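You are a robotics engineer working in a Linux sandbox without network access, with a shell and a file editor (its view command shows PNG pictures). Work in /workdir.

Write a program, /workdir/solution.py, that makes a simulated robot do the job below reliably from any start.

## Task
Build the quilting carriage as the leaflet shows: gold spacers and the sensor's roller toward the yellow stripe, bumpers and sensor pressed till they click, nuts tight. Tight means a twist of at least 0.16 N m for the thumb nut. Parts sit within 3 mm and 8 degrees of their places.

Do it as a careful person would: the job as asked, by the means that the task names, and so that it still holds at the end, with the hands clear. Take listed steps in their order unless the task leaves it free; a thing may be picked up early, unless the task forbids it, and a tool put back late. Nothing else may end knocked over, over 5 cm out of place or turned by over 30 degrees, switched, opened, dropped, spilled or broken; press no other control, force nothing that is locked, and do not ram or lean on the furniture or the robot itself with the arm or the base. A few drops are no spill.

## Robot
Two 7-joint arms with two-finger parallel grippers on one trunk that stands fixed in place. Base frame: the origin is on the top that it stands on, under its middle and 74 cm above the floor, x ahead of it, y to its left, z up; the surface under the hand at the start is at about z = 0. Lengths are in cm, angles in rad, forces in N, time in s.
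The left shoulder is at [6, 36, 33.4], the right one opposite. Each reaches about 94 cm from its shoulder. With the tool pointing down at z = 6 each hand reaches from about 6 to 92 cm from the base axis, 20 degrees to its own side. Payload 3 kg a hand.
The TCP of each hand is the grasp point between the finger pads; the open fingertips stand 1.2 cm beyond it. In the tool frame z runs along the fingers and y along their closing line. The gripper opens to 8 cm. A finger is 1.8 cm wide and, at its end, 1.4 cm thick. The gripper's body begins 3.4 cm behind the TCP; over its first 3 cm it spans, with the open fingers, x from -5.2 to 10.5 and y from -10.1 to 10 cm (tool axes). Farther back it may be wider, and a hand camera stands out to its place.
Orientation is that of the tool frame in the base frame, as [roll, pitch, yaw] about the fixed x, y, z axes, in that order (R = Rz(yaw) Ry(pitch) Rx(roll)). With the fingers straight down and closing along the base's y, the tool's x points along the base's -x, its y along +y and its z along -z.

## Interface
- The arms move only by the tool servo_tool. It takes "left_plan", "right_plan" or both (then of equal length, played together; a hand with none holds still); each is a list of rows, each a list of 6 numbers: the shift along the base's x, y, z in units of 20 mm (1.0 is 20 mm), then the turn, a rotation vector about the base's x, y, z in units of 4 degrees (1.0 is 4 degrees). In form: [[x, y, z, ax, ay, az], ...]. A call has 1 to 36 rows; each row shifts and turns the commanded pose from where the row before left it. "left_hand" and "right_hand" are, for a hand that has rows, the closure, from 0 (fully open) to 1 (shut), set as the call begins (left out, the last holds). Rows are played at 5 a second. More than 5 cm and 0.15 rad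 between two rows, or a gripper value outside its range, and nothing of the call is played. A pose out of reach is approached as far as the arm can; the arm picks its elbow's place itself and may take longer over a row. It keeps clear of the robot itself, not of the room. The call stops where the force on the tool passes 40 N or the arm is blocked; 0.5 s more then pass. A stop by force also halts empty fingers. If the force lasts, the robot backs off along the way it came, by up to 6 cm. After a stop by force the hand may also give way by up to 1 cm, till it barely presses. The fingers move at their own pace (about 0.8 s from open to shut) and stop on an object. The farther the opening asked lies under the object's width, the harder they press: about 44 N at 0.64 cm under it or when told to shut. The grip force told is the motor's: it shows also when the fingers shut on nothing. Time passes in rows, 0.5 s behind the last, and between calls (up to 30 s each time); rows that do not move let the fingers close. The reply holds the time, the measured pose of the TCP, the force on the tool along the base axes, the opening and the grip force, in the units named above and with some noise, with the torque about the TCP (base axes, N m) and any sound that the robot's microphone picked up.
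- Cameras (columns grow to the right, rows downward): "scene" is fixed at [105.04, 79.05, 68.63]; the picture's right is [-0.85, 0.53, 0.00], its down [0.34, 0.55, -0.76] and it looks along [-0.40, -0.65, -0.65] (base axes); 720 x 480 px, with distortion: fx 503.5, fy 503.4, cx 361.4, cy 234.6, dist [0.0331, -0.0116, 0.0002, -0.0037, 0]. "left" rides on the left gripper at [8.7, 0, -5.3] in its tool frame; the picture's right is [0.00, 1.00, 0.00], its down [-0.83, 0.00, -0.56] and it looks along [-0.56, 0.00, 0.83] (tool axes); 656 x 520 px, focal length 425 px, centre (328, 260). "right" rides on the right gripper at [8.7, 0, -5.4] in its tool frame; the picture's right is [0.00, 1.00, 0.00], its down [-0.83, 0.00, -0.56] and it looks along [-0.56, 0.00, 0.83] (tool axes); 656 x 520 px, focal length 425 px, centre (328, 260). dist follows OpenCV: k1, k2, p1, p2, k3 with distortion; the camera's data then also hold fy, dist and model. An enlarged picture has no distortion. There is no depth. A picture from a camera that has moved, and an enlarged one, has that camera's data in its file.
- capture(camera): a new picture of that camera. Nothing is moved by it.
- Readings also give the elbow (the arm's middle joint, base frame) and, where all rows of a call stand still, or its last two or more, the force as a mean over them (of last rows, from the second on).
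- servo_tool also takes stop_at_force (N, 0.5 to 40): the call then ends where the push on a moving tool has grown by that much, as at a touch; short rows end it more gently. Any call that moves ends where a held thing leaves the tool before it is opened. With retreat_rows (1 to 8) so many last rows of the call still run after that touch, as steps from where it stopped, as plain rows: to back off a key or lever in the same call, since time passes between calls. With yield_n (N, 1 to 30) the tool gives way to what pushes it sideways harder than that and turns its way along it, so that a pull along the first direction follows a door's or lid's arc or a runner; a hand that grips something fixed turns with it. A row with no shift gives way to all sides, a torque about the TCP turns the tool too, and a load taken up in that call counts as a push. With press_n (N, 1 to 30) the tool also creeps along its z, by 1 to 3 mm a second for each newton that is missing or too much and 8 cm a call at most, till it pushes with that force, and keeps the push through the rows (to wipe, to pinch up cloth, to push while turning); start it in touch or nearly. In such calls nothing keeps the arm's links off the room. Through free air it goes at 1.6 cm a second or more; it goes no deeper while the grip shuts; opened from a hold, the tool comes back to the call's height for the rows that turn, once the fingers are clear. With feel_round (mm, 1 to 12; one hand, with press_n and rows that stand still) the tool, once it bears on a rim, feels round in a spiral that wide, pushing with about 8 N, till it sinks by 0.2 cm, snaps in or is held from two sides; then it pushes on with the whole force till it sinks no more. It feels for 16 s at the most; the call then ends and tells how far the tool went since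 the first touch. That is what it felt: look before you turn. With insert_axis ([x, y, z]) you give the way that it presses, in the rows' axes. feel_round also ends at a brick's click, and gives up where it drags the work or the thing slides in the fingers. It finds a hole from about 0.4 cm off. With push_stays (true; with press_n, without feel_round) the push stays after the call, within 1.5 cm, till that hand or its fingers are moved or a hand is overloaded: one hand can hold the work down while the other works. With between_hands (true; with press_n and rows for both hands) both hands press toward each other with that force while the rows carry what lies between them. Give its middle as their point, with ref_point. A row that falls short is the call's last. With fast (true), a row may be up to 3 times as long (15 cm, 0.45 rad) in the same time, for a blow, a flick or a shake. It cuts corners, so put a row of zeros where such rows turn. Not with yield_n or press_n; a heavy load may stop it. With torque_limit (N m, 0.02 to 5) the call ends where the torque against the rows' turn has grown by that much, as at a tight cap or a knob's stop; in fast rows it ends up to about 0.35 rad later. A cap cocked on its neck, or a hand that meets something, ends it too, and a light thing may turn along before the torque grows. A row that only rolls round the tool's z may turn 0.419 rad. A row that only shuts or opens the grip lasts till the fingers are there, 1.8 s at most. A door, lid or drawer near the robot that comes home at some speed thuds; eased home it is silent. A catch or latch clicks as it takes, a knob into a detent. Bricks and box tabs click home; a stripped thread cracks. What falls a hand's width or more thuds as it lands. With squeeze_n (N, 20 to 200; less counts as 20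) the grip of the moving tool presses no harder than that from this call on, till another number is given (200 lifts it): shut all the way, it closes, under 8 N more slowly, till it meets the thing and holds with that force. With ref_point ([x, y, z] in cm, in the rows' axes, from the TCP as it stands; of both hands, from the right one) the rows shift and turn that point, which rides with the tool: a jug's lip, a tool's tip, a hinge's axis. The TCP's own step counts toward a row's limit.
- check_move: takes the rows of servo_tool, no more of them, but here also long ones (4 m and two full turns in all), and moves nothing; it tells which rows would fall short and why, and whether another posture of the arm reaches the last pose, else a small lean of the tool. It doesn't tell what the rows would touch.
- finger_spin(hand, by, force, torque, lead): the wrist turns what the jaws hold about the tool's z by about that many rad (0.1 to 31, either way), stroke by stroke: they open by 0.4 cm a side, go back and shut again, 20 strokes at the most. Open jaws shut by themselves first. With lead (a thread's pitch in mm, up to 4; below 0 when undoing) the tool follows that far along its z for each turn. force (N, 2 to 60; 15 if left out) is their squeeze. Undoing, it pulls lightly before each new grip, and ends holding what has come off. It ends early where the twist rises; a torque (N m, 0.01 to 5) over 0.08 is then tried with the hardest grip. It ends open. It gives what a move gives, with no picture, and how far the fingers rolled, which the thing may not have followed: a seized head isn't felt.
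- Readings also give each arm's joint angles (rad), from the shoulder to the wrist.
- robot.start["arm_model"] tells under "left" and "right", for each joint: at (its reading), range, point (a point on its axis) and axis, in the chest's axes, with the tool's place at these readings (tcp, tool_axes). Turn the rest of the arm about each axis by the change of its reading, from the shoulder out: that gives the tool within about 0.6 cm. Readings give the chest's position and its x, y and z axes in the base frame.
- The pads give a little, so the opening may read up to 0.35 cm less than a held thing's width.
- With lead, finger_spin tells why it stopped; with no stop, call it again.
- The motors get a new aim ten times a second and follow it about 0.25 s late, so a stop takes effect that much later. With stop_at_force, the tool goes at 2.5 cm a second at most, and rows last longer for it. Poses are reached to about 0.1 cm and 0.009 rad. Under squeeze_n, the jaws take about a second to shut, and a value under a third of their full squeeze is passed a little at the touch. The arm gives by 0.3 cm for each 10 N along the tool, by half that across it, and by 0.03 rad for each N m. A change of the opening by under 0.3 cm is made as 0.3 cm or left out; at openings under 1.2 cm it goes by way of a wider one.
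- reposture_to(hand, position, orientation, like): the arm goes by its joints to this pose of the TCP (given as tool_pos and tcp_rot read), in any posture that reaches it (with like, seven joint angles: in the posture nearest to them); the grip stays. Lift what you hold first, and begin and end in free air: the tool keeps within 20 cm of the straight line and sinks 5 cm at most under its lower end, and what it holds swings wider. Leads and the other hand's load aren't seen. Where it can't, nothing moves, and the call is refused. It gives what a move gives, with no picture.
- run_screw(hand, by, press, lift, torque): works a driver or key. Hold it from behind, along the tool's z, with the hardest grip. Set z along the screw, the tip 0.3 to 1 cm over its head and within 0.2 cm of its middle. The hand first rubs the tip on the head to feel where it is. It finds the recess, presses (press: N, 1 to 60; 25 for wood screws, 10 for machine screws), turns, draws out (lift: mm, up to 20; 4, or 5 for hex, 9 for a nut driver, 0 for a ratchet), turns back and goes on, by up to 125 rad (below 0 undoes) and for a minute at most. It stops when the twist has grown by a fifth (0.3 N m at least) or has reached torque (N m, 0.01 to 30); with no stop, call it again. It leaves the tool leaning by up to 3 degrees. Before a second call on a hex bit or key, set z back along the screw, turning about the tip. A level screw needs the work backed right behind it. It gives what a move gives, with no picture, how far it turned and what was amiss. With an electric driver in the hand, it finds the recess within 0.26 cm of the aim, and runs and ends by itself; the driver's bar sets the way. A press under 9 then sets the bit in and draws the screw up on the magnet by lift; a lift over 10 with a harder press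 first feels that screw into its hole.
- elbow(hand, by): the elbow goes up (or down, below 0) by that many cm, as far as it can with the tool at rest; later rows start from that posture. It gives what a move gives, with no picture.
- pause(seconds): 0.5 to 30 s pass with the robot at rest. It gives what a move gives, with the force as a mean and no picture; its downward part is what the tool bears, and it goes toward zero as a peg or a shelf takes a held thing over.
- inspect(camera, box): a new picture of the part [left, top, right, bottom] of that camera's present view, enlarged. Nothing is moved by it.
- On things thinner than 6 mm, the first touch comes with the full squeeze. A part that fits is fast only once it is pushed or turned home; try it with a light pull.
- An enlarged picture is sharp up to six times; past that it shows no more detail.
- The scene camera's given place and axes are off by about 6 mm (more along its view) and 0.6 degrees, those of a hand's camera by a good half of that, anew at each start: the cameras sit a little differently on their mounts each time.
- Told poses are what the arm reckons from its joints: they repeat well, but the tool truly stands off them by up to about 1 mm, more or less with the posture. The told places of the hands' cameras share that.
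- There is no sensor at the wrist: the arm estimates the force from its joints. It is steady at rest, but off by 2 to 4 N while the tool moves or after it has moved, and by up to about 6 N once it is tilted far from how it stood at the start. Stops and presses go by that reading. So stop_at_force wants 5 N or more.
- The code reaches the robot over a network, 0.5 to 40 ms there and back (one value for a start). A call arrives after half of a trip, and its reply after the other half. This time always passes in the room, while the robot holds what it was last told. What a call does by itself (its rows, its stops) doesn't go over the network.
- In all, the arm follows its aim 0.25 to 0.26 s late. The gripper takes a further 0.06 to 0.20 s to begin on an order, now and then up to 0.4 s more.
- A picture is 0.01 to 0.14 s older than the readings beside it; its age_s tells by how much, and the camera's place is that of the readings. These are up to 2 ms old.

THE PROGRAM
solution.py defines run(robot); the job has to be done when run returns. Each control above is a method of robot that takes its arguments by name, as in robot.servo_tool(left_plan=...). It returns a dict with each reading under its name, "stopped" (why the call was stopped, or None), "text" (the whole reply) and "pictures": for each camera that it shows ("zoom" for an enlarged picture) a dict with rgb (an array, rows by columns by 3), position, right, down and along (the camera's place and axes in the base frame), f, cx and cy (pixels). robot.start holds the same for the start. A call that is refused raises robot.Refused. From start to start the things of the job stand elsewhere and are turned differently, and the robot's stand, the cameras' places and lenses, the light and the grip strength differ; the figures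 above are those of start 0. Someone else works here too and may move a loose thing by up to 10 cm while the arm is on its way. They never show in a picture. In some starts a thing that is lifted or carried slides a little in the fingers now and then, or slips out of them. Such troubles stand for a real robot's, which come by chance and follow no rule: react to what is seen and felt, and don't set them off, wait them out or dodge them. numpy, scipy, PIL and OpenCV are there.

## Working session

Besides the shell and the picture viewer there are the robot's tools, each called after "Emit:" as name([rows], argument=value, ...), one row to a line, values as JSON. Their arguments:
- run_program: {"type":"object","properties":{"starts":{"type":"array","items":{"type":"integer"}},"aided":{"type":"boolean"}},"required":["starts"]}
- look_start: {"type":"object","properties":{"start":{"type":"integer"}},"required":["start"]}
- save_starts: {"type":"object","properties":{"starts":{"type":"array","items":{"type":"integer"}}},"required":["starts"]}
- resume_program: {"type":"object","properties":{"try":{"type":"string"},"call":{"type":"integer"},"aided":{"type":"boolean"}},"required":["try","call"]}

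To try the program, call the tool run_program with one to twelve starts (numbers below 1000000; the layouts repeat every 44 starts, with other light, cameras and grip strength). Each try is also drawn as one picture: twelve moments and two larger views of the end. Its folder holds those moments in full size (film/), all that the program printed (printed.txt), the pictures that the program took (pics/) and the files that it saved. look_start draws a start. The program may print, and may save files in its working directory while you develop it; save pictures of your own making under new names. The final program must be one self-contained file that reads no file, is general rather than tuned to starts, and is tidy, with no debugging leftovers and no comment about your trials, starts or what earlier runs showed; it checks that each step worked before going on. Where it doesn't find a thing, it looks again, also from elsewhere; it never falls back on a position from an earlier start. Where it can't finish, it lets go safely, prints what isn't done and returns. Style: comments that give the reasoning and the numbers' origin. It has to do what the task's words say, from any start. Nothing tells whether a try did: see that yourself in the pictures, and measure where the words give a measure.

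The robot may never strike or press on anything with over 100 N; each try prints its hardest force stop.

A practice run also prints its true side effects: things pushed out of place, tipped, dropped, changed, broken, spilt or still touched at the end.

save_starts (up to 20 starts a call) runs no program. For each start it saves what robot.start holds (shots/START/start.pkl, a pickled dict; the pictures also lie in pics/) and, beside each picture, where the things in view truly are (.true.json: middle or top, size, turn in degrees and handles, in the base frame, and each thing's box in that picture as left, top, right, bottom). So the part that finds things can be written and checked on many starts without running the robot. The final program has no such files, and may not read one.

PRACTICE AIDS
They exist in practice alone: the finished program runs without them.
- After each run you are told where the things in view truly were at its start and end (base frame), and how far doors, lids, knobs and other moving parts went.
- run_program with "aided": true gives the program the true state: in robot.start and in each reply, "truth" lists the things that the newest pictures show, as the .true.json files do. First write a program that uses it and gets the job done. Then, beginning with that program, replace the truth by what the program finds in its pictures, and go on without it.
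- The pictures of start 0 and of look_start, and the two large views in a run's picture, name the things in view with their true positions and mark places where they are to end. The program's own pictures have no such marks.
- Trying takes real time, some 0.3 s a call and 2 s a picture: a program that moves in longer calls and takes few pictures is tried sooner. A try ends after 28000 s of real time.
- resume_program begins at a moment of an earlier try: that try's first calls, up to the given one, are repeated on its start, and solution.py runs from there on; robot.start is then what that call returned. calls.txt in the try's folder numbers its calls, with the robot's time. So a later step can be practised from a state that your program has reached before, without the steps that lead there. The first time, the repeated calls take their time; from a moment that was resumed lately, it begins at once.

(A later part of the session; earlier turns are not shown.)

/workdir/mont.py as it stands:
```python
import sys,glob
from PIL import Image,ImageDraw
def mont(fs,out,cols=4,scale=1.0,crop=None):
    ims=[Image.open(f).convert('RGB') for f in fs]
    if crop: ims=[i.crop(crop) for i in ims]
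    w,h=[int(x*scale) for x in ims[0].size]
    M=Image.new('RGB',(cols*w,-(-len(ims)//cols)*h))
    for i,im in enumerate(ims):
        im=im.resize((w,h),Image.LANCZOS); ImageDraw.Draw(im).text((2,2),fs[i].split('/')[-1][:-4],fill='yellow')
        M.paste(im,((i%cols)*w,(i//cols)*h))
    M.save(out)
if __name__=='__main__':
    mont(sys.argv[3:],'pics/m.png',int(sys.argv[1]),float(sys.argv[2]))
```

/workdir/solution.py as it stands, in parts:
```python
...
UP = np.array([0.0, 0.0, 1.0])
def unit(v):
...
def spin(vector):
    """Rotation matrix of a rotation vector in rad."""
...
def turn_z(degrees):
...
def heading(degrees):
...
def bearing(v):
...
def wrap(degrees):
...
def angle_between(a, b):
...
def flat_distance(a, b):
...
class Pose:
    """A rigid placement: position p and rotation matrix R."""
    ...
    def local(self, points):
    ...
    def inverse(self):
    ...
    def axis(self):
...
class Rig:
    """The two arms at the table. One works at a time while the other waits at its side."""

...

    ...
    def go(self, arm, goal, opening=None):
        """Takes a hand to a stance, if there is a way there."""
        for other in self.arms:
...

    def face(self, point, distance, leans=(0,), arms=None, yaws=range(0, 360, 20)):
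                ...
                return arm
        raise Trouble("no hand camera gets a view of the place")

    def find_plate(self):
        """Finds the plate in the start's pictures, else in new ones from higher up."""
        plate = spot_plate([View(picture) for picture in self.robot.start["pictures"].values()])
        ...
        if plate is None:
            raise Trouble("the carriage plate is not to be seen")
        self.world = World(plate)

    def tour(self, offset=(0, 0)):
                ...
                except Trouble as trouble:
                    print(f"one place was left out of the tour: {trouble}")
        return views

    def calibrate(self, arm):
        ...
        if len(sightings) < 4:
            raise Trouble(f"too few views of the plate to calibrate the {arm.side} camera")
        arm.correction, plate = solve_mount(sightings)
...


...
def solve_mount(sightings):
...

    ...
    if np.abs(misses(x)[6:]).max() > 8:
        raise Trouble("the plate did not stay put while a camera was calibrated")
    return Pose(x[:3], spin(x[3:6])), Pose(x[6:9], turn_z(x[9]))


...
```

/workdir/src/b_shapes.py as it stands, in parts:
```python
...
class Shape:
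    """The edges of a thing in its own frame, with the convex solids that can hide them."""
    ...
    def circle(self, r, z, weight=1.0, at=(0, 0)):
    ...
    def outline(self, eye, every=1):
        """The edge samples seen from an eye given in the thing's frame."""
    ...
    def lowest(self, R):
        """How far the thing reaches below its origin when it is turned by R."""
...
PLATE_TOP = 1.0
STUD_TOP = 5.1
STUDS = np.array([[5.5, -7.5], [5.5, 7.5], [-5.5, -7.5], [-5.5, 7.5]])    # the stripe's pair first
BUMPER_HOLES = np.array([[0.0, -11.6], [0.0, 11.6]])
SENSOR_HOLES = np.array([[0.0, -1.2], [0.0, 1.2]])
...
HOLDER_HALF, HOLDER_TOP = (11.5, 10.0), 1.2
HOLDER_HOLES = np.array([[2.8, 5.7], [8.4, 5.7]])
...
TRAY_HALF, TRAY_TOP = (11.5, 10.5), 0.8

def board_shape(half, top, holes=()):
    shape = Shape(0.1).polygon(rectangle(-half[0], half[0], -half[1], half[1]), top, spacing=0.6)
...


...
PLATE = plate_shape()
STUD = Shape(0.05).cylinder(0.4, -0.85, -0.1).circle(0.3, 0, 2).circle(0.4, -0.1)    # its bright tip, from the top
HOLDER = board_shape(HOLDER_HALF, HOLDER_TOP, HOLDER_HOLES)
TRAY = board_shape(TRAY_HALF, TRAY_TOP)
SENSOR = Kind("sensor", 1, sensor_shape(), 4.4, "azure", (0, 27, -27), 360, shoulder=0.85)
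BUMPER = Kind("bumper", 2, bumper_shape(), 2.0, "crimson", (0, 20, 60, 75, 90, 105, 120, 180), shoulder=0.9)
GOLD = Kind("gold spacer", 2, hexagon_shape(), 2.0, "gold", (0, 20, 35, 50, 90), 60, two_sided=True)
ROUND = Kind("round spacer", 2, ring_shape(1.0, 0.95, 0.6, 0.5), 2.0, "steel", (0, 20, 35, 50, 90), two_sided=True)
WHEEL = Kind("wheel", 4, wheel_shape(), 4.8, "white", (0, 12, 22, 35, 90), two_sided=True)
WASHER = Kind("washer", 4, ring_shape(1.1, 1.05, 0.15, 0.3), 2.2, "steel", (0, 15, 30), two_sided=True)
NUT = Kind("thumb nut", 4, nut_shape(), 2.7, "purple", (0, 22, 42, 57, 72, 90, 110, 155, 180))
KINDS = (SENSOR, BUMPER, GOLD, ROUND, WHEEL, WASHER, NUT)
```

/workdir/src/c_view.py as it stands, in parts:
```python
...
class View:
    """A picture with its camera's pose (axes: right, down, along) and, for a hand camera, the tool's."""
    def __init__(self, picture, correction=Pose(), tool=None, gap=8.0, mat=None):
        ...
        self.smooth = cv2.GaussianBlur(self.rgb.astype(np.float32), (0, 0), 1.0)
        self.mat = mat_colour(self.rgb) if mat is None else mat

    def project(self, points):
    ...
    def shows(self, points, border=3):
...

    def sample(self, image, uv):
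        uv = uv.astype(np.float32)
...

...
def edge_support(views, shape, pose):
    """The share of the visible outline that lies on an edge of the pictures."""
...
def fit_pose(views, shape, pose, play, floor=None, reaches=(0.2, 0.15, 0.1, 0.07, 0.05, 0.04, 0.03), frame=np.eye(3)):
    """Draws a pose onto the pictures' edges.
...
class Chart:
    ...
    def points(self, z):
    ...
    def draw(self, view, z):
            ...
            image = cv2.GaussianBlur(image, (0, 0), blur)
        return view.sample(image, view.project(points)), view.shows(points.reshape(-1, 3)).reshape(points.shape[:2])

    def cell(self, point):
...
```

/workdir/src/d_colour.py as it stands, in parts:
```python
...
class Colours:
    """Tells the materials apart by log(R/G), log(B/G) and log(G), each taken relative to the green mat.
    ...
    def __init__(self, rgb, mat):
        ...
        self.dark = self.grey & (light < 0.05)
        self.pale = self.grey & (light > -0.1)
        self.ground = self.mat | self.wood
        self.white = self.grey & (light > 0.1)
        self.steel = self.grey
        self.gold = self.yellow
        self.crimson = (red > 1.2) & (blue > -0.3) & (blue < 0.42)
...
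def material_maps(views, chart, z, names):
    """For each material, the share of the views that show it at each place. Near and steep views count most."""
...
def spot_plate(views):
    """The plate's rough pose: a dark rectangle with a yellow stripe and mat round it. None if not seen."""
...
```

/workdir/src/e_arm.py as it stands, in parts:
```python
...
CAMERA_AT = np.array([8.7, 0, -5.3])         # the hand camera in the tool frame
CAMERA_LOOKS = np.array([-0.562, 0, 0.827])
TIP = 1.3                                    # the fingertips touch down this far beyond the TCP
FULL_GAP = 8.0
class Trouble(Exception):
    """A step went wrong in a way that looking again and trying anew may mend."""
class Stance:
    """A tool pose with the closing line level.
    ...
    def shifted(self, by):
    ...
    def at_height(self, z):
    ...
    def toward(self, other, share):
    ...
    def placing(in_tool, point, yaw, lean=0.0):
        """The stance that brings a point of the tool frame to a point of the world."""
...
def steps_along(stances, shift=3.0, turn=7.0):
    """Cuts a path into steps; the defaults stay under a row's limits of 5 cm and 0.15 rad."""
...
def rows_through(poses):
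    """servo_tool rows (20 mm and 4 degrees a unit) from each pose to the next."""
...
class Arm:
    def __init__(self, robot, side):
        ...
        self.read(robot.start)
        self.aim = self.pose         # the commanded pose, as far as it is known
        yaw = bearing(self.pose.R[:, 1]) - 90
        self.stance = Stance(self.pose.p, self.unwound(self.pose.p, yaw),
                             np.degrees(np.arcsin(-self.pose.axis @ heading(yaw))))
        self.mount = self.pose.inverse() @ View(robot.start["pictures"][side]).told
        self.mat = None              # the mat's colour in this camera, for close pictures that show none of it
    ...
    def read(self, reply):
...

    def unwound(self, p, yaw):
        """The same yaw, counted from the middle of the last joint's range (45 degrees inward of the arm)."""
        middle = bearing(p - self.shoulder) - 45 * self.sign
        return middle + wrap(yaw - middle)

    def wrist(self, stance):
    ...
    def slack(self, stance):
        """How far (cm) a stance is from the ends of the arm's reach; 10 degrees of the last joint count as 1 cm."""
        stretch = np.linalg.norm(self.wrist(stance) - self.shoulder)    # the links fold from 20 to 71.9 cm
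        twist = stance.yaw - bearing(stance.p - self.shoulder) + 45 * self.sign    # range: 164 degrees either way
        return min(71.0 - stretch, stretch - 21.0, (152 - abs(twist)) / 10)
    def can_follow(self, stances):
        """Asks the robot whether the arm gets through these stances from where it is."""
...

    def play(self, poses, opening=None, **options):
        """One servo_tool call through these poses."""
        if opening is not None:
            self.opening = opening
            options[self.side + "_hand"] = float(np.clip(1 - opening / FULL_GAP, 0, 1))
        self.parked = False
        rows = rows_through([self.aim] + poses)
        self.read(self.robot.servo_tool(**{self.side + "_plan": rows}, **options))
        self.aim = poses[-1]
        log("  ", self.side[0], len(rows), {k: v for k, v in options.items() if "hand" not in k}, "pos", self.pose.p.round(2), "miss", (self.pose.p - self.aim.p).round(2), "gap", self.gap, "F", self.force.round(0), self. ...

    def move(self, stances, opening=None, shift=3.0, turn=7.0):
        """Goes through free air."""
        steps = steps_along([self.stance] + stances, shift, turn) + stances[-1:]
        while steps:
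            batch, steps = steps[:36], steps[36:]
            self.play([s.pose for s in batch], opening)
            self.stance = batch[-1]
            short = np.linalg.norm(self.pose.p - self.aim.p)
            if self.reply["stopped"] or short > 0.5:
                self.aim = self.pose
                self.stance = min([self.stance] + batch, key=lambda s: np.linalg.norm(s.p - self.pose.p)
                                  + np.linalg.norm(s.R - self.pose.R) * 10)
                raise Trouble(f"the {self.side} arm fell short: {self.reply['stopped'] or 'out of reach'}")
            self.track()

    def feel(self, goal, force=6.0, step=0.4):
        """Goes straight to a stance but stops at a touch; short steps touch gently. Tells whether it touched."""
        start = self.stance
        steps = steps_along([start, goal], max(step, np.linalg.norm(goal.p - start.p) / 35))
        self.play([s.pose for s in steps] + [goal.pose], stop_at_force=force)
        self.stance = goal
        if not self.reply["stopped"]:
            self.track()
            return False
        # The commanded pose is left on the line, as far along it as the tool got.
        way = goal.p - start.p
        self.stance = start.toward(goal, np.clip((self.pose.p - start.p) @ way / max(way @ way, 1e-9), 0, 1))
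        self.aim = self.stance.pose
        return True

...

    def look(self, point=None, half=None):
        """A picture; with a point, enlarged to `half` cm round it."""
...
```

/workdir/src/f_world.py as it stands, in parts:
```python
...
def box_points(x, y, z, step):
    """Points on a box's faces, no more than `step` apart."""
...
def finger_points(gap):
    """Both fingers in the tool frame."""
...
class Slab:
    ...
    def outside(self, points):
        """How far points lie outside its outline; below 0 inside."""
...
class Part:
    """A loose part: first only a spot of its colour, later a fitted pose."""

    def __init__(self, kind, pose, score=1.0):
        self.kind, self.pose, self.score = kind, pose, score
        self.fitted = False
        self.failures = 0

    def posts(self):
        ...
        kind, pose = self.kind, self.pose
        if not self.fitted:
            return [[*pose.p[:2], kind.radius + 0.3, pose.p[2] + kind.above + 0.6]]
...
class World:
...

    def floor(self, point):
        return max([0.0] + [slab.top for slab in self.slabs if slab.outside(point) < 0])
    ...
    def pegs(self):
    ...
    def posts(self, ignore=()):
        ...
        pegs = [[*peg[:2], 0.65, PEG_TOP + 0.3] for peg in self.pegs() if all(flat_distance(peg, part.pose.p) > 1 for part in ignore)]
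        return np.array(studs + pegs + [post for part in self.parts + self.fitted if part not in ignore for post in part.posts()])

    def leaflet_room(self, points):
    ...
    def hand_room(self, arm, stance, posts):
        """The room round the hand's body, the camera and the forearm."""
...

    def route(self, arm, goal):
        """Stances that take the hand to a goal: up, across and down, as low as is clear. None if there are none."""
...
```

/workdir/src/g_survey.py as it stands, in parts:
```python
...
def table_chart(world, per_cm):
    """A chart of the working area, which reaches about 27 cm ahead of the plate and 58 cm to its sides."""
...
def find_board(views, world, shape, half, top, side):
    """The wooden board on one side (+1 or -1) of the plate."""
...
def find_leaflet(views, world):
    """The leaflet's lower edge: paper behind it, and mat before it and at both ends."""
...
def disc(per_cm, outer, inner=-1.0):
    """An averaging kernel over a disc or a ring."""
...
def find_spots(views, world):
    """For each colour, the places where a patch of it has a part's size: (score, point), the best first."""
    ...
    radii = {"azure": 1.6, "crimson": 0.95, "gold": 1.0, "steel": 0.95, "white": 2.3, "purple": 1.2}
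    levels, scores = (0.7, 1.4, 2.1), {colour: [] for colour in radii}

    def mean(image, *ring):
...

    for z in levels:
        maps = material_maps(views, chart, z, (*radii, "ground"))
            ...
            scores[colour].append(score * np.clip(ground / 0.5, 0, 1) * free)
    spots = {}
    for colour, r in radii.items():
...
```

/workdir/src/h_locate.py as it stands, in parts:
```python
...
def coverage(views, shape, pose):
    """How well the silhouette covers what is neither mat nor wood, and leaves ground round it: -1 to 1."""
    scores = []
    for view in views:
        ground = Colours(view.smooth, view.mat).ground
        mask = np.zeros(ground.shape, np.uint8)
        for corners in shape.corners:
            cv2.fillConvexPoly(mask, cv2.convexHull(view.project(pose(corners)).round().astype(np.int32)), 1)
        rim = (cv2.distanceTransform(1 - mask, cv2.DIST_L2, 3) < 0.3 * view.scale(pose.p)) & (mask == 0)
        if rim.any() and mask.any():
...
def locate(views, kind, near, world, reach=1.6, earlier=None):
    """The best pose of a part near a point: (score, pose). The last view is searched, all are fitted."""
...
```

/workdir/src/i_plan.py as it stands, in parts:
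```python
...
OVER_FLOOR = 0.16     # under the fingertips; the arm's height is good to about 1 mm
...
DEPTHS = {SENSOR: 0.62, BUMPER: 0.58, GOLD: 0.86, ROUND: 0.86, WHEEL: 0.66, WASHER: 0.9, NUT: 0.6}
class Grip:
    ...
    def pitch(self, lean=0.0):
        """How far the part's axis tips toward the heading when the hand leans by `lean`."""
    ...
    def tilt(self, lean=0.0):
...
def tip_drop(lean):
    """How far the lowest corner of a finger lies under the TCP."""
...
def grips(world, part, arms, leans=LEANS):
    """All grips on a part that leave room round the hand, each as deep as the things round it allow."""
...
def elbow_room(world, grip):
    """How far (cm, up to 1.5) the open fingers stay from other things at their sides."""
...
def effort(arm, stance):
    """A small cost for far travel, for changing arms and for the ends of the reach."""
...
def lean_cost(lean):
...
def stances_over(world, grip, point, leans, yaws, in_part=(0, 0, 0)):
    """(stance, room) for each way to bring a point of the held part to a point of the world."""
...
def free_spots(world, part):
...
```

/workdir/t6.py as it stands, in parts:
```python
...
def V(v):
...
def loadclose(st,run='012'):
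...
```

```bash
cd /workdir && for s in 44 88; do sed -n '/^held/,$p' runs/014_start$s/log.txt | cut -c1-620; echo; done; python3 mont.py 3 0.8 runs/014_start*/v0*.png
```

```text
held [0.089 0.019 0.641]
   l 1 {} pos [50.38 47.06  2.71] miss [ 0.04 -0.03  0.01] gap 4.34 F [0. 1. 0.]  
   l 5 {} pos [50.3  47.09  6.65] miss [-0.03 -0.02 -0.04] gap 4.34 F [-1. -1. -0.]  
   l 16 {} pos [56.09 13.96  5.69] miss [ 0.01 -0.   -0.01] gap 4.34 F [-0.  1. -0.]  
inhand 0.9182047730532613 [-0.049 -0.027  0.008] 2.5783224893322996 target 0.9731785850887518 [0.053 0.007 0.001]
   l 4 {} pos [56.04 14.06  3.6 ] miss [0.03 0.08 0.05] gap 4.34 F [ 0. -0.  0.]  
   l 1 {} pos [56.03 13.91  3.63] miss [ 0.03 -0.03  0.06] gap 4.34 F [ 0.  1. -1.]  
   l 1 {} pos [55.95 13.98  3.56] miss [-0.04 -0.02 -0.01] gap 4.34 F [0. 0. 0.]  
   l 1 {} pos [56.09 14.01  3.55] miss [ 0.05  0.01 -0.02] gap 4.34 F [0. 1. 0.]  
   l 15 {'stop_at_force': 6} pos [56.16 14.01  2.66] miss [0.13 0.04 1.16] gap 4.34 F [ 2.  0. -2.] stopped in row 8 (left hand): the force on the tool changed by as much as was asked; the commanded pose now lies on the row's line, as far along as the tool got 
sensor 6 0.1576466267882921 (['left_tcp_rot: [-3.141, 0.0, -3.134]', 'left_ft_force: [2.2, 0.0, -2.0]', 'left_moment: [-0.02, -0.05, -0.02]', 'left_finger_gap: 4.34', 'left_gripper_force: 35.4', "left joints allow a turn about the tool's z of: [4.712, -2.269]", "stopped in row 8 (left hand): the force on the tool changed by as much as was asked; the commanded pose now lies on the row's line, as far along as the tool got"], ['stopped', 'text', 'time_s', "left joints allow a turn about the tool's z of", 'stopped in row 8 (left hand)', 'pictures'])
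   l 9 {'stop_at_force': 15} pos [56.16 13.98  2.63] miss [0.13 0.01 1.13] gap 4.34 F [0. 1. 1.] stopped in row 7 (left hand): the force on the tool changed by as much as was asked; the commanded pose now lies on the row's line, as far along as the tool got 
sensor 15 0.12764662678829186 (['left_tcp_rot: [-3.141, 0.0, -3.134]', 'left_ft_force: [0.2, 0.6, 1.2]', 'left_moment: [-0.17, -0.04, -0.05]', 'left_finger_gap: 4.34', 'left_gripper_force: 34.8', "left joints allow a turn about the tool's z of: [4.712, -2.269]", "stopped in row 7 (left hand): the force on the tool changed by as much as was asked; the commanded pose now lies on the row's line, as far along as the tool got"], ['stopped', 'text', 'time_s', "left joints allow a turn about the tool's z of", 'stopped in row 7 (left hand)', 'pictures'])
   l 9 {'stop_at_force': 30} pos [56.15 14.01  2.51] miss [0.12 0.04 1.01] gap 4.34 F [-6.  4. 23.]  
sensor 30 0.007646626788292199 (['left_tcp_rot: [-3.138, 0.004, -3.135]', 'left_ft_force: [-6.1, 4.5, 23.2]', 'left_moment: [-0.14, 0.08, -0.02]', 'left_finger_gap: 4.34', 'left_gripper_force: 35.1', "left joints allow a turn about the tool's z of: [4.712, -2.269]", 'heard: snap'], ['stopped', 'text', 'time_s', "left joints allow a turn about the tool's z of", 'heard', 'pictures'])
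   l 2 {} pos [56.15 14.01  2.51] miss [ 0.12  0.04 -0.05] gap 4.34 F [-2.  5. 18.]  
   l 1 {} pos [56.14 14.01  2.5 ] miss [ 0.07  0.03 -0.04] gap 5.63 F [-0. -0. -0.]  
   l 3 {} pos [55.91 13.95  6.78] miss [-0.12 -0.02 -0.78] gap 5.63 F [ 0.  0. -1.]  

held [-0.013  0.026  0.639]
   l 1 {} pos [50.31 47.18  2.72] miss [0.03 0.01 0.02] gap 4.33 F [ 0.  0. -1.]  
   l 5 {} pos [50.32 47.18  6.7 ] miss [0.03 0.01 0.01] gap 4.33 F [ 1.  0. -2.]  
   l 16 {} pos [55.95 13.92  5.72] miss [ 0.   -0.07  0.03] gap 4.33 F [ 0. -0. -1.]  
inhand 0.8641633086878917 [0.034 0.066 0.004] 0.6482242315839132 target 0.9930734138502268 [0.034 0.014 0.   ]
   l 4 {} pos [56.   13.96  3.52] miss [-0.    0.01 -0.02] gap 4.33 F [-0.  0.  0.]  
   l 15 {'stop_at_force': 6} pos [56.02 13.97  2.68] miss [0.02 0.02 1.19] gap 4.33 F [ 1. -2. -0.] stopped in row 8 (left hand): the force on the tool changed by as much as was asked; the commanded pose now lies on the row's line, as far along as the tool got 
sensor 6 0.18911156485872826 (['left_tcp_rot: [3.141, -0.004, -3.14]', 'left_ft_force: [0.7, -1.5, -0.1]', 'left_moment: [0.16, 0.23, 0.02]', 'left_finger_gap: 4.33', 'left_gripper_force: 35.6', "left joints allow a turn about the tool's z of: [4.712, -2.269]", "stopped in row 8 (left hand): the force on the tool changed by as much as was asked; the commanded pose now lies on the row's line, as far along as the tool got"], ['stopped', 'text', 'time_s', "left joints allow a turn about the tool's z of", 'stopped in row 8 (left hand)', 'pictures'])
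   l 9 {'stop_at_force': 15} pos [56.04 13.95  2.68] miss [0.04 0.   1.19] gap 4.33 F [ 0. -2. -1.] stopped in row 5 (left hand): the force on the tool changed by as much as was asked; the commanded pose now lies on the row's line, as far along as the tool got 
sensor 15 0.18911156485872826 (['left_tcp_rot: [3.141, -0.004, -3.14]', 'left_ft_force: [0.3, -1.8, -0.8]', 'left_moment: [0.16, 0.15, 0.05]', 'left_finger_gap: 4.33', 'left_gripper_force: 36.2', "left joints allow a turn about the tool's z of: [4.712, -2.269]", "stopped in row 5 (left hand): the force on the tool changed by as much as was asked; the commanded pose now lies on the row's line, as far along as the tool got"], ['stopped', 'text', 'time_s', "left joints allow a turn about the tool's z of", 'stopped in row 5 (left hand)', 'pictures'])
   l 9 {'stop_at_force': 30} pos [56.01 13.92  2.56] miss [ 0.01 -0.03  1.07] gap 4.33 F [ 0. -2. -1.] stopped in row 7 (left hand): the force on the tool changed by as much as was asked; the commanded pose now lies on the row's line, as far along as the tool got 
sensor 30 0.06911156485872816 (['left_tcp_rot: [-3.141, 0.0, -3.14]', 'left_ft_force: [0.0, -2.1, -0.7]', 'left_moment: [0.07, -0.01, 0.03]', 'left_finger_gap: 4.33', 'left_gripper_force: 35.6', "left joints allow a turn about the tool's z of: [4.712, -2.269]", 'heard: snap', "stopped in row 7 (left hand): the force on the tool changed by as much as was asked; the commanded pose now lies on the row's line, as far along as the tool got"], ['stopped', 'text', 'time_s', "left joints allow a turn about the tool's z of", 'heard', 'stopped in row 7 (left hand)', 'pictures'])
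   l 2 {} pos [56.01 13.92  2.56] miss [ 0.01 -0.03 -0.05] gap 4.33 F [ 0. -2. -3.]  
   l 1 {} pos [56.   13.92  2.66] miss [-0.01 -0.02  0.07] gap 5.62 F [ 0. -2. -1.]  
   l 3 {} pos [55.97 13.94  7.64] miss [-0.03 -0.01  0.03] gap 5.62 F [-1. -1.  1.]  
seated 0.8486070068766363 [0.112 0.002 1.869]
   l 8 {} pos [44.07 14.82 12.28] miss [0.01 0.06 0.  ] gap 5.62 F [ 2. -1. -1.]  
   l 27 {} pos [42.14 14.75  6.37] miss [-0.02  0.03 -0.08] gap 3.24 F [ 2. -1. -1.]  
gold spacer 1.5178009302582076 [42.117 14.674  0.598] [-0.039 -0.044  0.002]
   l 3 {} pos [42.1  14.79  2.96] miss [-0.02  0.12 -0.1 ] gap 3.24 F [ 1.  0. -0.]  
   l 1 {} pos [42.11 14.6   2.95] miss [-0.01 -0.02 -0.07] gap 3.24 F [ 1. -1. -0.]  
   l 1 {} pos [42.15 14.7   2.95] miss [ 0.02  0.02 -0.07] gap 3.24 F [ 1. -1. -0.]  
   l 1 {} pos [42.15 14.7   2.95] miss [ 0.05  0.04 -0.07] gap 3.24 F [ 1. -1. -0.]  
   l 5 {'stop_at_force': 6.0} pos [42.09 14.61  1.44] miss [-0.02 -0.01 -0.02] gap 3.24 F [ 1. -2. -1.]  
held [ 0.044 -0.053  0.844]
   l 1 {} pos [42.09 14.61  1.44] miss [-0.01 -0.01 -0.01] gap 1.91 F [ 1. -2. -1.]  
   l 5 {} pos [42.11 14.65  5.47] miss [0.   0.03 0.01] gap 0.0 F [ 1. -0. -1.] stopped in row 5 (left hand): the held thing left the tool; the commanded pose is now the measured one 
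```

View /workdir/pics/m.png

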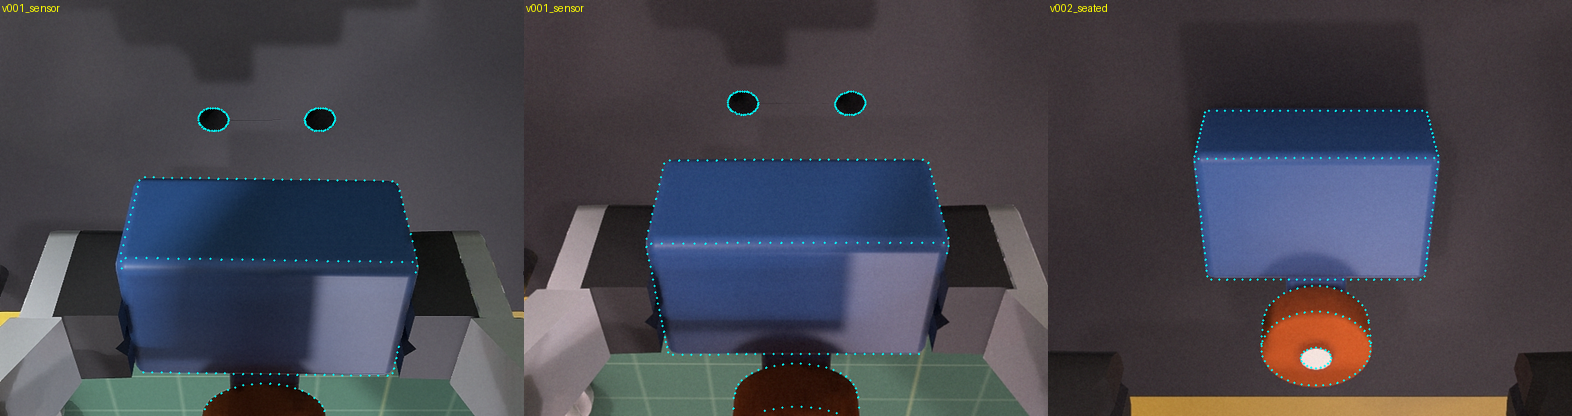

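```bash
cd /workdir && python3 - <<'E'
s=open('src/e_arm.py').read()
a=s.index('    def play(self'); b=s.index('    def look(self')
s=s[:a]+'''    def play(self, poses, opening=None, **options):
        """One servo_tool call through these poses."""
        if opening is not None:
            self.opening = opening
            options[self.side + "_hand"] = float(np.clip(1 - opening / FULL_GAP, 0, 1))
        self.parked = False
        rows = rows_through([self.aim] + poses)
        self.read(self.robot.servo_tool(**{self.side + "_plan": rows}, **options))
        self.aim = poses[-1]
        log("  ", self.side[0], len(rows), {k: v for k, v in options.items() if "hand" not in k} or "", self.pose.p.round(2), "miss", (self.pose.p - self.aim.p).round(2), "gap", self.gap, "F", self.force.round(0), (self.reply["stopped"] or "")[:75], self.reply.get("heard", ""))

    def take_stock(self):
        """Takes the measured pose for the commanded one, after a call that ended where the robot chose."""
        yaw = bearing(self.pose.R[:, 1]) - 90
        lean = np.degrees(np.arcsin(-self.pose.axis @ heading(yaw)))
        self.aim, self.stance = self.pose, Stance(self.pose.p, self.unwound(self.pose.p, yaw), lean)

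    def move(self, stances, opening=None, shift=3.0, turn=7.0):
        """Goes through free air. Rows are relative, so each move starts from the measured pose."""
        steps, second_try = steps_along([self.stance] + stances, shift, turn) + stances[-1:], False
        while steps:
            batch, steps = steps[:36], steps[36:]
            self.play([s.pose for s in batch], opening)
            short = np.linalg.norm(self.pose.p - self.aim.p)
            self.aim, self.stance = self.pose, batch[-1]
            if self.reply["stopped"] or short > 0.5:
                self.take_stock()
                if self.reply["stopped"] or second_try or short > 2.5:
                    raise Trouble(f"the {self.side} arm fell short: {self.reply['stopped'] or 'out of reach'}")
                steps, second_try = steps_along([self.stance, batch[-1]], shift, turn) + steps, True

    def approach(self, goal, heights):
        """Comes down over a stance in stages.

        The joints stick by about 1 mm, on the side that they came from. While they keep turning
        the same way that lag stays the same, and each stage takes out what the last one left.
        """
        for height in heights:
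            self.move([goal.shifted(height * UP)], shift=1.2)

    def feel(self, goal, force=6.0, step=0.4):
        """Goes straight to a stance but stops at a touch; short steps touch gently. Tells whether it touched."""
        start = self.stance
        steps = steps_along([start, goal], max(step, np.linalg.norm(goal.p - start.p) / 35))
        self.play([s.pose for s in steps] + [goal.pose], stop_at_force=force)
        self.stance = goal
        if self.reply["stopped"]:
            self.take_stock()
            self.stance = Stance(self.pose.p, goal.yaw, goal.lean)
        return bool(self.reply["stopped"])

    def set_fingers(self, opening):
        """A row that only works the fingers lasts till they are there."""
        self.play([self.aim], opening)

    def heard(self, *sounds):
        return any(sound in str(self.reply.get("heard", "")) for sound in sounds)

'''+s[b:]
s=s.replace('''        self.aim = self.pose         # the commanded pose, as far as it is known
        yaw = bearing(self.pose.R[:, 1]) - 90
        self.stance = Stance(self.pose.p, self.unwound(self.pose.p, yaw),
                             np.degrees(np.arcsin(-self.pose.axis @ heading(yaw))))
''','''        self.aim = self.stance = None    # where the next rows start from, and the stance last asked for
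        self.take_stock()
''')
open('src/e_arm.py','w').write(s)

s=open('src/c_view.py').read()
s=s.replace('''        self.mat = mat_colour''','''        self.masked = np.zeros(self.rgb.shape[:2], np.uint8)    # known things, to be left out of charts
        self.mat = mat_colour''')
s=s.replace('''    def sample(self, image, uv):''','''    def silhouette(self, solids):
        """A mask of convex solids, each given by its corners."""
        mask = np.zeros(self.rgb.shape[:2], np.uint8)
        for corners in solids:
            if self.camera.local(corners)[:, 2].min() > 1:
                cv2.fillConvexPoly(mask, cv2.convexHull(self.project(corners).round().astype(np.int32)), 1)
        return mask

    def sample(self, image, uv):''')
s=s.replace('''        return view.sample(image, view.project(points)), view.shows(points.reshape(-1, 3)).reshape(points.shape[:2])
''','''        uv = view.project(points)
        seen = view.shows(points.reshape(-1, 3)).reshape(points.shape[:2])
        return view.sample(image, uv), seen & (view.sample(view.masked, uv) == 0)
''')
open('src/c_view.py','w').write(s)

s=open('src/h_locate.py').read()
s=s.replace('''        ground = Colours(view.smooth, view.mat).ground
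        mask = np.zeros(ground.shape, np.uint8)
        for corners in shape.corners:
            cv2.fillConvexPoly(mask, cv2.convexHull(view.project(pose(corners)).round().astype(np.int32)), 1)
''','''        if view.ground is None:
            colours = Colours(view.smooth, view.mat)
            view.ground = colours.ground | colours.black
        ground, mask = view.ground, view.silhouette([pose(corners) for corners in shape.corners])
''').replace("what is neither mat nor wood,","what is not mat, wood or plate,")
open('src/h_locate.py','w').write(s)
s=open('src/c_view.py').read()
s=s.replace('''        self.mat = mat_colour''','''        self.ground = None                                      # where it shows bare ground, once that is asked
        self.mat = mat_colour''')
open('src/c_view.py','w').write(s)
s=open('src/d_colour.py').read()
s=s.replace('''        self.pale =''','''        self.black = self.grey & (light < -0.25)
        self.pale =''').replace("self.steel = self.grey\n","self.steel = self.grey & ~self.black\n")
open('src/d_colour.py','w').write(s)

s=open('src/g_survey.py').read()
a=s.index('    for z in levels:'); b=s.index('    spots = {}')
s=s[:a]+'''    known = [part.pose(part.kind.shape.hull * 1.15) for part in world.fitted]
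    known += [world.on_plate(at, 0) + box_points((-0.6, 0.6), (-0.6, 0.6), (3.7, STUD_TOP + 0.1), 2) for at in STUDS]
    for view in views:
        view.masked = view.silhouette(known)
    on_plate = world.plate.outside(chart.xy) < 0.1
    free = world.leaflet_room(chart.points(0)) > 0.3
    for z in levels:
        maps = material_maps(views, chart, z, (*radii, "ground"))
        for colour, r in radii.items():
            own = maps[colour] * free
            ground = mean(np.maximum(maps["ground"], on_plate), r + 1.6, r + 0.6)
            score = mean(own, r) - 1.5 * mean(own, r + 1.2, r + 0.5)
            scores[colour].append(score * np.clip(ground / 0.5, 0, 1) * free)
'''+s[b:]
s=s.replace("levels, scores = (0.7, 1.4, 2.1)","levels, scores = (0.7, 1.4, 2.1)")
s+='''

def find_parts(views, world):
    """The loose parts: of each kind as many as are not yet fitted, and a few doubtful ones to fall back on."""
    spots, parts = find_spots(views, world), []
    for kind in KINDS:
        own = spots[kind.colour]
        if kind.colour == "steel":
            # Steel on a peg is a washer. Elsewhere it may be either kind, unless it is the rim of a wheel.
            wheels = [point for score, point in spots["white"] if score > 0.6]
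            pegged = [min(flat_distance(point, peg) for peg in world.pegs()) < 1.2 for _, point in own]
            own = [(score * (1 if on_peg == (kind is WASHER) else 0.5), point) for (score, point), on_peg in zip(own, pegged)
                   if (kind is WASHER or not on_peg) and all(flat_distance(point, wheel) > 2.6 for wheel in wheels)]
            own.sort(key=lambda spot: -spot[0])
        wanted = kind.count - sum(part.kind is kind for part in world.fitted)
        for rank, (score, point) in enumerate(own[:wanted + 2] if wanted else []):
            parts.append(Part(kind, Pose(point), score, doubtful=rank >= wanted))
    return parts


def bare_mat(views, chart):
    """How far each place of a chart is from the mat's end, or from where it was not seen. Parts are bridged over."""
    mat = (cv2.blur(material_maps(views, chart, 0, ("mat",))["mat"], (3, 3)) > 0.5).astype(np.uint8)
    mat = cv2.morphologyEx(np.pad(mat, 10), cv2.MORPH_CLOSE, (disc(chart.per_cm, 3.5) > 0).astype(np.uint8))
    return cv2.distanceTransform(mat, cv2.DIST_L2, 3)[10:-10, 10:-10] / chart.per_cm
'''
open('src/g_survey.py','w').write(s)

s=open('src/f_world.py').read()
s=s.replace('''    def __init__(self, kind, pose, score=1.0):
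        self.kind, self.pose, self.score = kind, pose, score
        self.fitted = False
        self.failures = 0
''','''    def __init__(self, kind, pose, score=1.0, doubtful=False, located=False):
        self.kind, self.pose, self.score = kind, pose, score
        self.doubtful, self.located = doubtful, located
        self.failures = 0

    @property
    def level(self):
        return self.located and self.pose.tilt < 4
''').replace("if not self.fitted:","if not self.located:").replace("later a fitted pose","later a measured pose")
s=s.replace('''[post for part in self.parts + self.fitted if part not in ignore for post in part.posts()])''','''[post for part in parts for post in part.posts()])''')
s=s.replace('''        return np.array(studs + pegs''','''        parts = [part for part in self.parts + self.fitted if part not in ignore and not part.doubtful]
        return np.array(studs + pegs''')
a=s.index('    def route(')
s=s[:a]+'''    def route(self, arm, goal, carried=()):
        """Stances that take the hand to a goal: up, across and down, as low as is clear. None if there are none."""
        start, posts = arm.stance, self.posts(ignore=carried)
        fingers = np.vstack([finger_points(arm.gap), box_points((-2.4, 2.4), (-2.4, 2.4), (0, 2.3), 1.2)[:None if carried else 0]])

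        def clear(stance):
            return arm.slack(stance) > -0.3 and self.hand_room(arm, stance, posts) > min(1.0, stance.p[2] / 10) \\
                and self.room(stance.pose(fingers), posts) > 0.5

        # At 9 cm a held part clears the finished stacks, which are 5.7 cm high.
        near = flat_distance(start.p, goal.p) < 3 and np.hypot(goal.yaw - start.yaw, goal.lean - start.lean) < 25
        for height in (0, 9, 14, 20, 28, 36)[0 if near else 1:]:
            a, b = start.at_height(max(start.p[2], height)), goal.at_height(max(goal.p[2], height))
            if arm.slack(b) < -0.3:
                break
            middle = a.toward(b, 0.5)
            for detour in (0, 14, -8):
                path = [a, middle.shifted(detour * unit((middle.p - arm.shoulder) * [1, 1, 0])), b]
                if all(map(clear, steps_along(path, 2.5, 15)[:-1])) and arm.can_follow(path + [goal]):
                    return path + [goal]
        return None
'''
open('src/f_world.py','w').write(s)

s=open('src/b_shapes.py').read()
s=s.replace("[[5.5, -7.5], [5.5, 7.5], [-5.5, -7.5], [-5.5, 7.5]]","[[5.5, 7.5], [5.5, -7.5], [-5.5, 7.5], [-5.5, -7.5]]")
s=s.replace('''def board_shape(''','''def holes_shape(r, places=((0, 0),)):
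    shape = Shape(0.05)
    for at in places:
        shape.circle(r, 0, at=at)
    return shape


def board_shape(''')
open('src/b_shapes.py','w').write(s)
E
cat >> src/i_plan.py <<'E'


class Slot:
    """A place for a part: its seat on the plate, and the stud's tip or the holes by which it is sighted."""

    def __init__(self, kind, at, seat):
        self.kind, self.at, self.seat = kind, at, seat
        self.on_stud = kind not in (SENSOR, BUMPER)
        self.entry = STUD_TOP if self.on_stud else PLATE_TOP
        self.mark = STUD if self.on_stud else holes_shape(0.34, SENSOR_HOLES) if kind is SENSOR else holes_shape(0.44)

    def pose(self, world):
        return world.plate.pose @ Pose([*self.at, self.seat + self.kind.shoulder])

    def __str__(self):
        return f"{self.kind.name} at ({self.at[0]:g}, {self.at[1]:g}) on the plate"


def leaflet_order():
    """The leaflet's steps. Each seat is the top of the part below: 1.2, 1.6 and 0.3 cm thick."""
    slots = [Slot(SENSOR, (0, 0), PLATE_TOP)] + [Slot(BUMPER, at, PLATE_TOP) for at in BUMPER_HOLES]
    slots += [Slot(GOLD if at[0] > 0 else ROUND, at, PLATE_TOP) for at in STUDS]
    return slots + [Slot(kind, at, seat) for kind, seat in ((WHEEL, 2.2), (WASHER, 3.8), (NUT, 4.1)) for at in STUDS]


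def mounting_stance(world, grip, slot):
    """The best stance for seating a held part, or None."""
    arm, seated = grip.arm, slot.pose(world)
    if slot.kind is SENSOR:
        yaws = [seated.yaw - Pose(R=Stance(UP, 0).R @ grip.held.R).yaw]
    else:
        yaws = grip.stance.yaw + np.arange(0, 360, 15)
    # Raised by 3 mm, since the fingers do come close to the plate and to the parts below.
    options = [(stance, room) for stance, room in stances_over(world, grip, seated.p + 0.3 * UP, (0,), yaws)
               if arm.slack(stance.at_height(10)) > 0.3]

    def cost(option):
        stance, room = option
        twist = stance.yaw - arm.unwound(stance.p, 0) + wrap(arm.unwound(stance.p, 0) - arm.middle_yaw(stance.p))
        return abs(stance.yaw - grip.stance.yaw) / 400 - min(room, 0.4) + abs(twist) / (100 if slot.kind is NUT else 600)

    return min(options, key=cost)[0] if options else None


def grip_cost(world, grip):
    return effort(grip.arm, grip.stance) + lean_cost(grip.stance.lean) + 3 * (grip.held.p[2] - DEPTHS[grip.part.kind]) \
        - 0.5 * elbow_room(world, grip) - 2 * min(grip.room, 0.15) + (grip.opening - grip.width < 1) * 0.4


def mounting_plans(world, part, slot, arms):
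    """Grips from straight above by which a level part goes onto the plate; they have no landing."""
    if part.level:
        for grip in sorted(grips(world, part, arms, (0,)), key=lambda grip: grip_cost(world, grip)):
            if grip.held.p[2] < DEPTHS[part.kind] + 0.2 and mounting_stance(world, grip, slot):
                yield grip, None


class Landing:
    """Where a held part is to be let go: the stance, the part's pose once it has settled, and perhaps a hole."""

    def __init__(self, stance, rest, hole=None):
        self.stance, self.rest, self.hole = stance, rest, hole


STEM_TIP = np.array([0, 0, -BUMPER.below])


def hole_landing(world, grip):
    """Stands a held bumper in a spare hole of the holder board. The stem's play lets it right itself from 20 degrees."""
    options = []
    for at in HOLDER_HOLES:
        hole = world.boards[0].pose([*at, HOLDER_TOP])
        others = world.posts(ignore=[grip.part])
        if (np.hypot(*(others[:, :2] - hole[:2]).T) - others[:, 2]).min() < 2.0:
            continue
        leans = [lean for lean in range(-38, 40, 4) if grip.tilt(lean) < 16]
        for stance, room in stances_over(world, grip, hole - 0.4 * UP, leans, range(0, 360, 15), STEM_TIP):
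            cost = grip.tilt(stance.lean) / 15 - 2 * min(room, 0.6) + effort(grip.arm, stance)
            options.append((cost, len(options), Landing(stance, Pose(hole + BUMPER.shoulder * UP), hole)))
    return min(options)[2] if options else None


def standing_plans(world, part, arms):
    """Ways to stand a lying bumper up: taken with the hand leaning far one way, put in with it leaning the other."""
    steep = [grip for grip in grips(world, part, arms, (51, 46, 42, 30, 15)) if grip.tilt(-38) < 16]
    for grip in sorted(steep, key=lambda grip: grip.tilt(-33) / 15 - 2 * min(grip.room, 0.3) + effort(grip.arm, grip.stance)):
        landing = hole_landing(world, grip)
        if landing:
            yield grip, landing


def flat_landing(world, grip, lean, suits):
    """A free place to lay a held part with the hand at a lean; `suits` judges the part as it would then lie."""
    kind, arm = grip.part.kind, grip.arm
    spots = [(min(r, 7) - 0.04 * flat_distance(point, world.plate.pose.p) - 0.02 * flat_distance(point, grip.stance.p), k, point)
             for k, (point, r) in enumerate(free_spots(world, grip.part))
             if arm.slack(Stance(point + 5 * UP, arm.middle_yaw(point))) > 1 and flat_distance(point, grip.part.pose.p) > 3]
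    for _, _, point in sorted(spots, reverse=True)[:60]:
        R = Stance(UP, 0, lean).R @ grip.held.R
        under_tcp = -(Stance(UP, 0, lean).R @ grip.held.p)[2]
        height = max(kind.shape.lowest(R) + 0.05, tip_drop(lean) + OVER_FLOOR - under_tcp)
        options = stances_over(world, grip, point + height * UP, (lean,), range(0, 360, 30))
        for stance, _ in sorted(options, key=lambda option: abs(option[0].yaw - grip.stance.yaw) / 400 - 3 * min(option[1], 0.3)):
            R = stance.R @ grip.held.R
            if grip.tilt(lean) < SETTLES:
                R = turn_z(Pose(R=R).yaw)
            rest = Pose(point + kind.shape.lowest(R) * UP, R)
            if arm.slack(stance.shifted(5 * UP)) > 0.5 and suits(rest):
                return Landing(stance, rest)
    return None


SETTLES = 20    # let go within this of level, a part falls level; the first to topple is a nut, at about 35 degrees


def relaying_plans(world, part, arms, suits):
    """Ways to lay a part in a free place, turned toward level as far as two leans of the hand allow."""
    options = []
    for grip in grips(world, part, arms):
        cost = grip_cost(world, grip)
        for lean in [grip.stance.lean] if part.kind is BUMPER else range(-34, 52, 5):
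            left = grip.tilt(lean)
            options.append((cost + lean_cost(lean) + (left / 15 if left < SETTLES else 6 + left / 30), len(options), grip, lean))
    tried = {}
    for _, _, grip, lean in sorted(options):
        key = (grip.arm.side, round(lean / 15), grip.tilt(lean) < SETTLES, round(grip.pitch(lean) / 45))
        if tried.get(key, 0) < 3:
            tried[key] = tried.get(key, 0) + 1
            landing = flat_landing(world, grip, lean, suits)
            if landing:
                yield grip, landing


def plans(world, part, slot, arms, all_arms):
    """(grip, landing) pairs that bring a part nearer to its slot, the best first. No slot: just out of the way."""
    def suits(rest):
        """Whether the next step could be made from there."""
        actual, part.pose = part.pose, rest
        try:
            if slot is None:
                return True
            if part.level:
                return any(mounting_plans(world, part, slot, all_arms))
            return part.kind is not BUMPER or any(standing_plans(world, part, all_arms))
        finally:
            part.pose = actual

    if slot is not None:
        yield from mounting_plans(world, part, slot, arms)
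        if part.kind is BUMPER and not part.level:
            yield from standing_plans(world, part, arms)
    yield from relaying_plans(world, part, arms, suits)
E
python3 - <<'E'
s=open('/workdir/src/i_plan.py').read()
s=s.replace("twist = stance.yaw - arm.unwound(stance.p, 0) + wrap(arm.unwound(stance.p, 0) - arm.middle_yaw(stance.p))","twist = stance.yaw - arm.middle_yaw(stance.p)")
open('/workdir/src/i_plan.py','w').write(s)
s=open('/workdir/src/e_arm.py').read()
s=s.replace('''    def unwound(self, p, yaw):
        """The same yaw, counted from the middle of the last joint's range (45 degrees inward of the arm)."""
        middle = bearing(p - self.shoulder) - 45 * self.sign
        return middle + wrap(yaw - middle)
''','''    def middle_yaw(self, p):
        """The yaw in the middle of the last joint's range: 45 degrees inward of the arm."""
        return bearing(p - self.shoulder) - 45 * self.sign

    def unwound(self, p, yaw):
        """The same yaw, as the last joint gets there."""
        return self.middle_yaw(p) + wrap(yaw - self.middle_yaw(p))
''').replace("twist = stance.yaw - bearing(stance.p - self.shoulder) + 45 * self.sign    # range: 164 degrees either way","twist = stance.yaw - self.middle_yaw(stance.p)                  # the joint turns 164 degrees either way")
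open('/workdir/src/e_arm.py','w').write(s)
E
cat > src/k_build.py <<'E'
# ---------------------------------------------------------------- getting about and looking round

def fit_plate(view, guess, loosely=False):
    """The plate's pose from one wide picture, or None; `loosely` while the camera's own pose is in doubt."""
    play = (1, 1, 0.6, 1, 1, 2) if loosely else (1, 1, 0.05, 0.05, 0.05, 2)
    reaches = (0.7, 0.6, 0.5, 0.4, 0.3, 0.2, 0.15, 0.1, 0.08)
    # With an edge out of the picture a rough pose can be 1 cm off, so the fit starts from several places.
    starts = [(0, 0, 0), (0, 1, 0), (0, -1, 0), (1, 0, 0), (-1, 0, 0), (0, 0, 0.6), (0, 0, -0.6)][:7 if loosely else 5]
    fits = [fit_pose([view], PLATE, rough @ Pose(by), play, reaches=reaches)
            for rough in (guess, spot_plate([view])) if rough is not None for by in starts]
    support, pose = max(((edge_support([view], PLATE, fit), fit) for fit in fits), key=lambda item: item[0])
    log("plate", round(support, 2), pose.p, round(pose.yaw, 2))
    return pose if support > (0.65 if loosely else 0.5) else None


def solve_mount(sightings):
    """The camera's correction and the plate's pose that make (told camera, plate, doubt) sightings agree."""
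    def plate(x):
        return Pose(x[6:9], spin([x[10], x[11], 0]) @ turn_z(x[9]))

    def misses(x):
        out = [x[:3] / 0.35, x[3:6] / 0.006, x[8:9] / 0.1, x[10:] / 0.003]    # the stated play of mounts and arms
        for told, seen, doubt in sightings:
            miss = plate(x).inverse() @ told @ Pose(x[:3], spin(x[3:6])) @ told.inverse() @ seen
            out += [miss.p / doubt, Rotation.from_matrix(miss.R).as_rotvec() / 0.002]
        return np.concatenate(out)

    x = least_squares(misses, np.r_[np.zeros(6), sightings[0][1].p, sightings[0][1].yaw, 0, 0], x_scale="jac").x
    x = least_squares(misses, x, x_scale="jac", loss="soft_l1").x
    log("calib", x.round(3), np.abs(misses(x)[9:]).max().round(2), len(sightings))
    if np.abs(misses(x)[9:]).max() > 10:
        raise Trouble("the plate did not stay put while a camera was calibrated")
    return Pose(x[:3], spin(x[3:6])), Pose(x[6:9], turn_z(x[9]))


class Rig:
    """The two arms at the table. One works at a time while the other waits at its side."""

    def __init__(self, robot):
        self.robot = robot
        self.arms = [Arm(robot, "left"), Arm(robot, "right")]
        self.world = None
        self.grip = None    # on what is being carried
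        self.tours = 0

    def park(self, arm):
        if not arm.parked:
            aside = Stance(arm.shoulder * [1, 1, 0] + [33, 22 * arm.sign, 34], 20 * arm.sign)
            arm.move(self.world.route(arm, aside) or [arm.stance.at_height(36), aside])
            arm.parked = True

    def go(self, arm, goal, opening=None):
        """Takes a hand to a stance, if there is a way there."""
        for other in self.arms:
            if other is not arm:
                self.park(other)
        path = self.world.route(arm, goal, [self.grip.part] if self.grip else [])
        if path is not None:
            arm.move(path, opening)
        return path is not None

    def face(self, point, distance, leans=(10, 25, -10, 45, -25), unlike=()):
        """Aims a hand camera at a point, with the least moving and from another side than the views `unlike`."""
        options, posts = [], self.world.posts()
        for arm, yaw, (rank, lean) in itertools.product(self.arms, range(0, 360, 20), enumerate(leans)):
            # The fingers hide the picture's foot, so the point is put a little above its middle.
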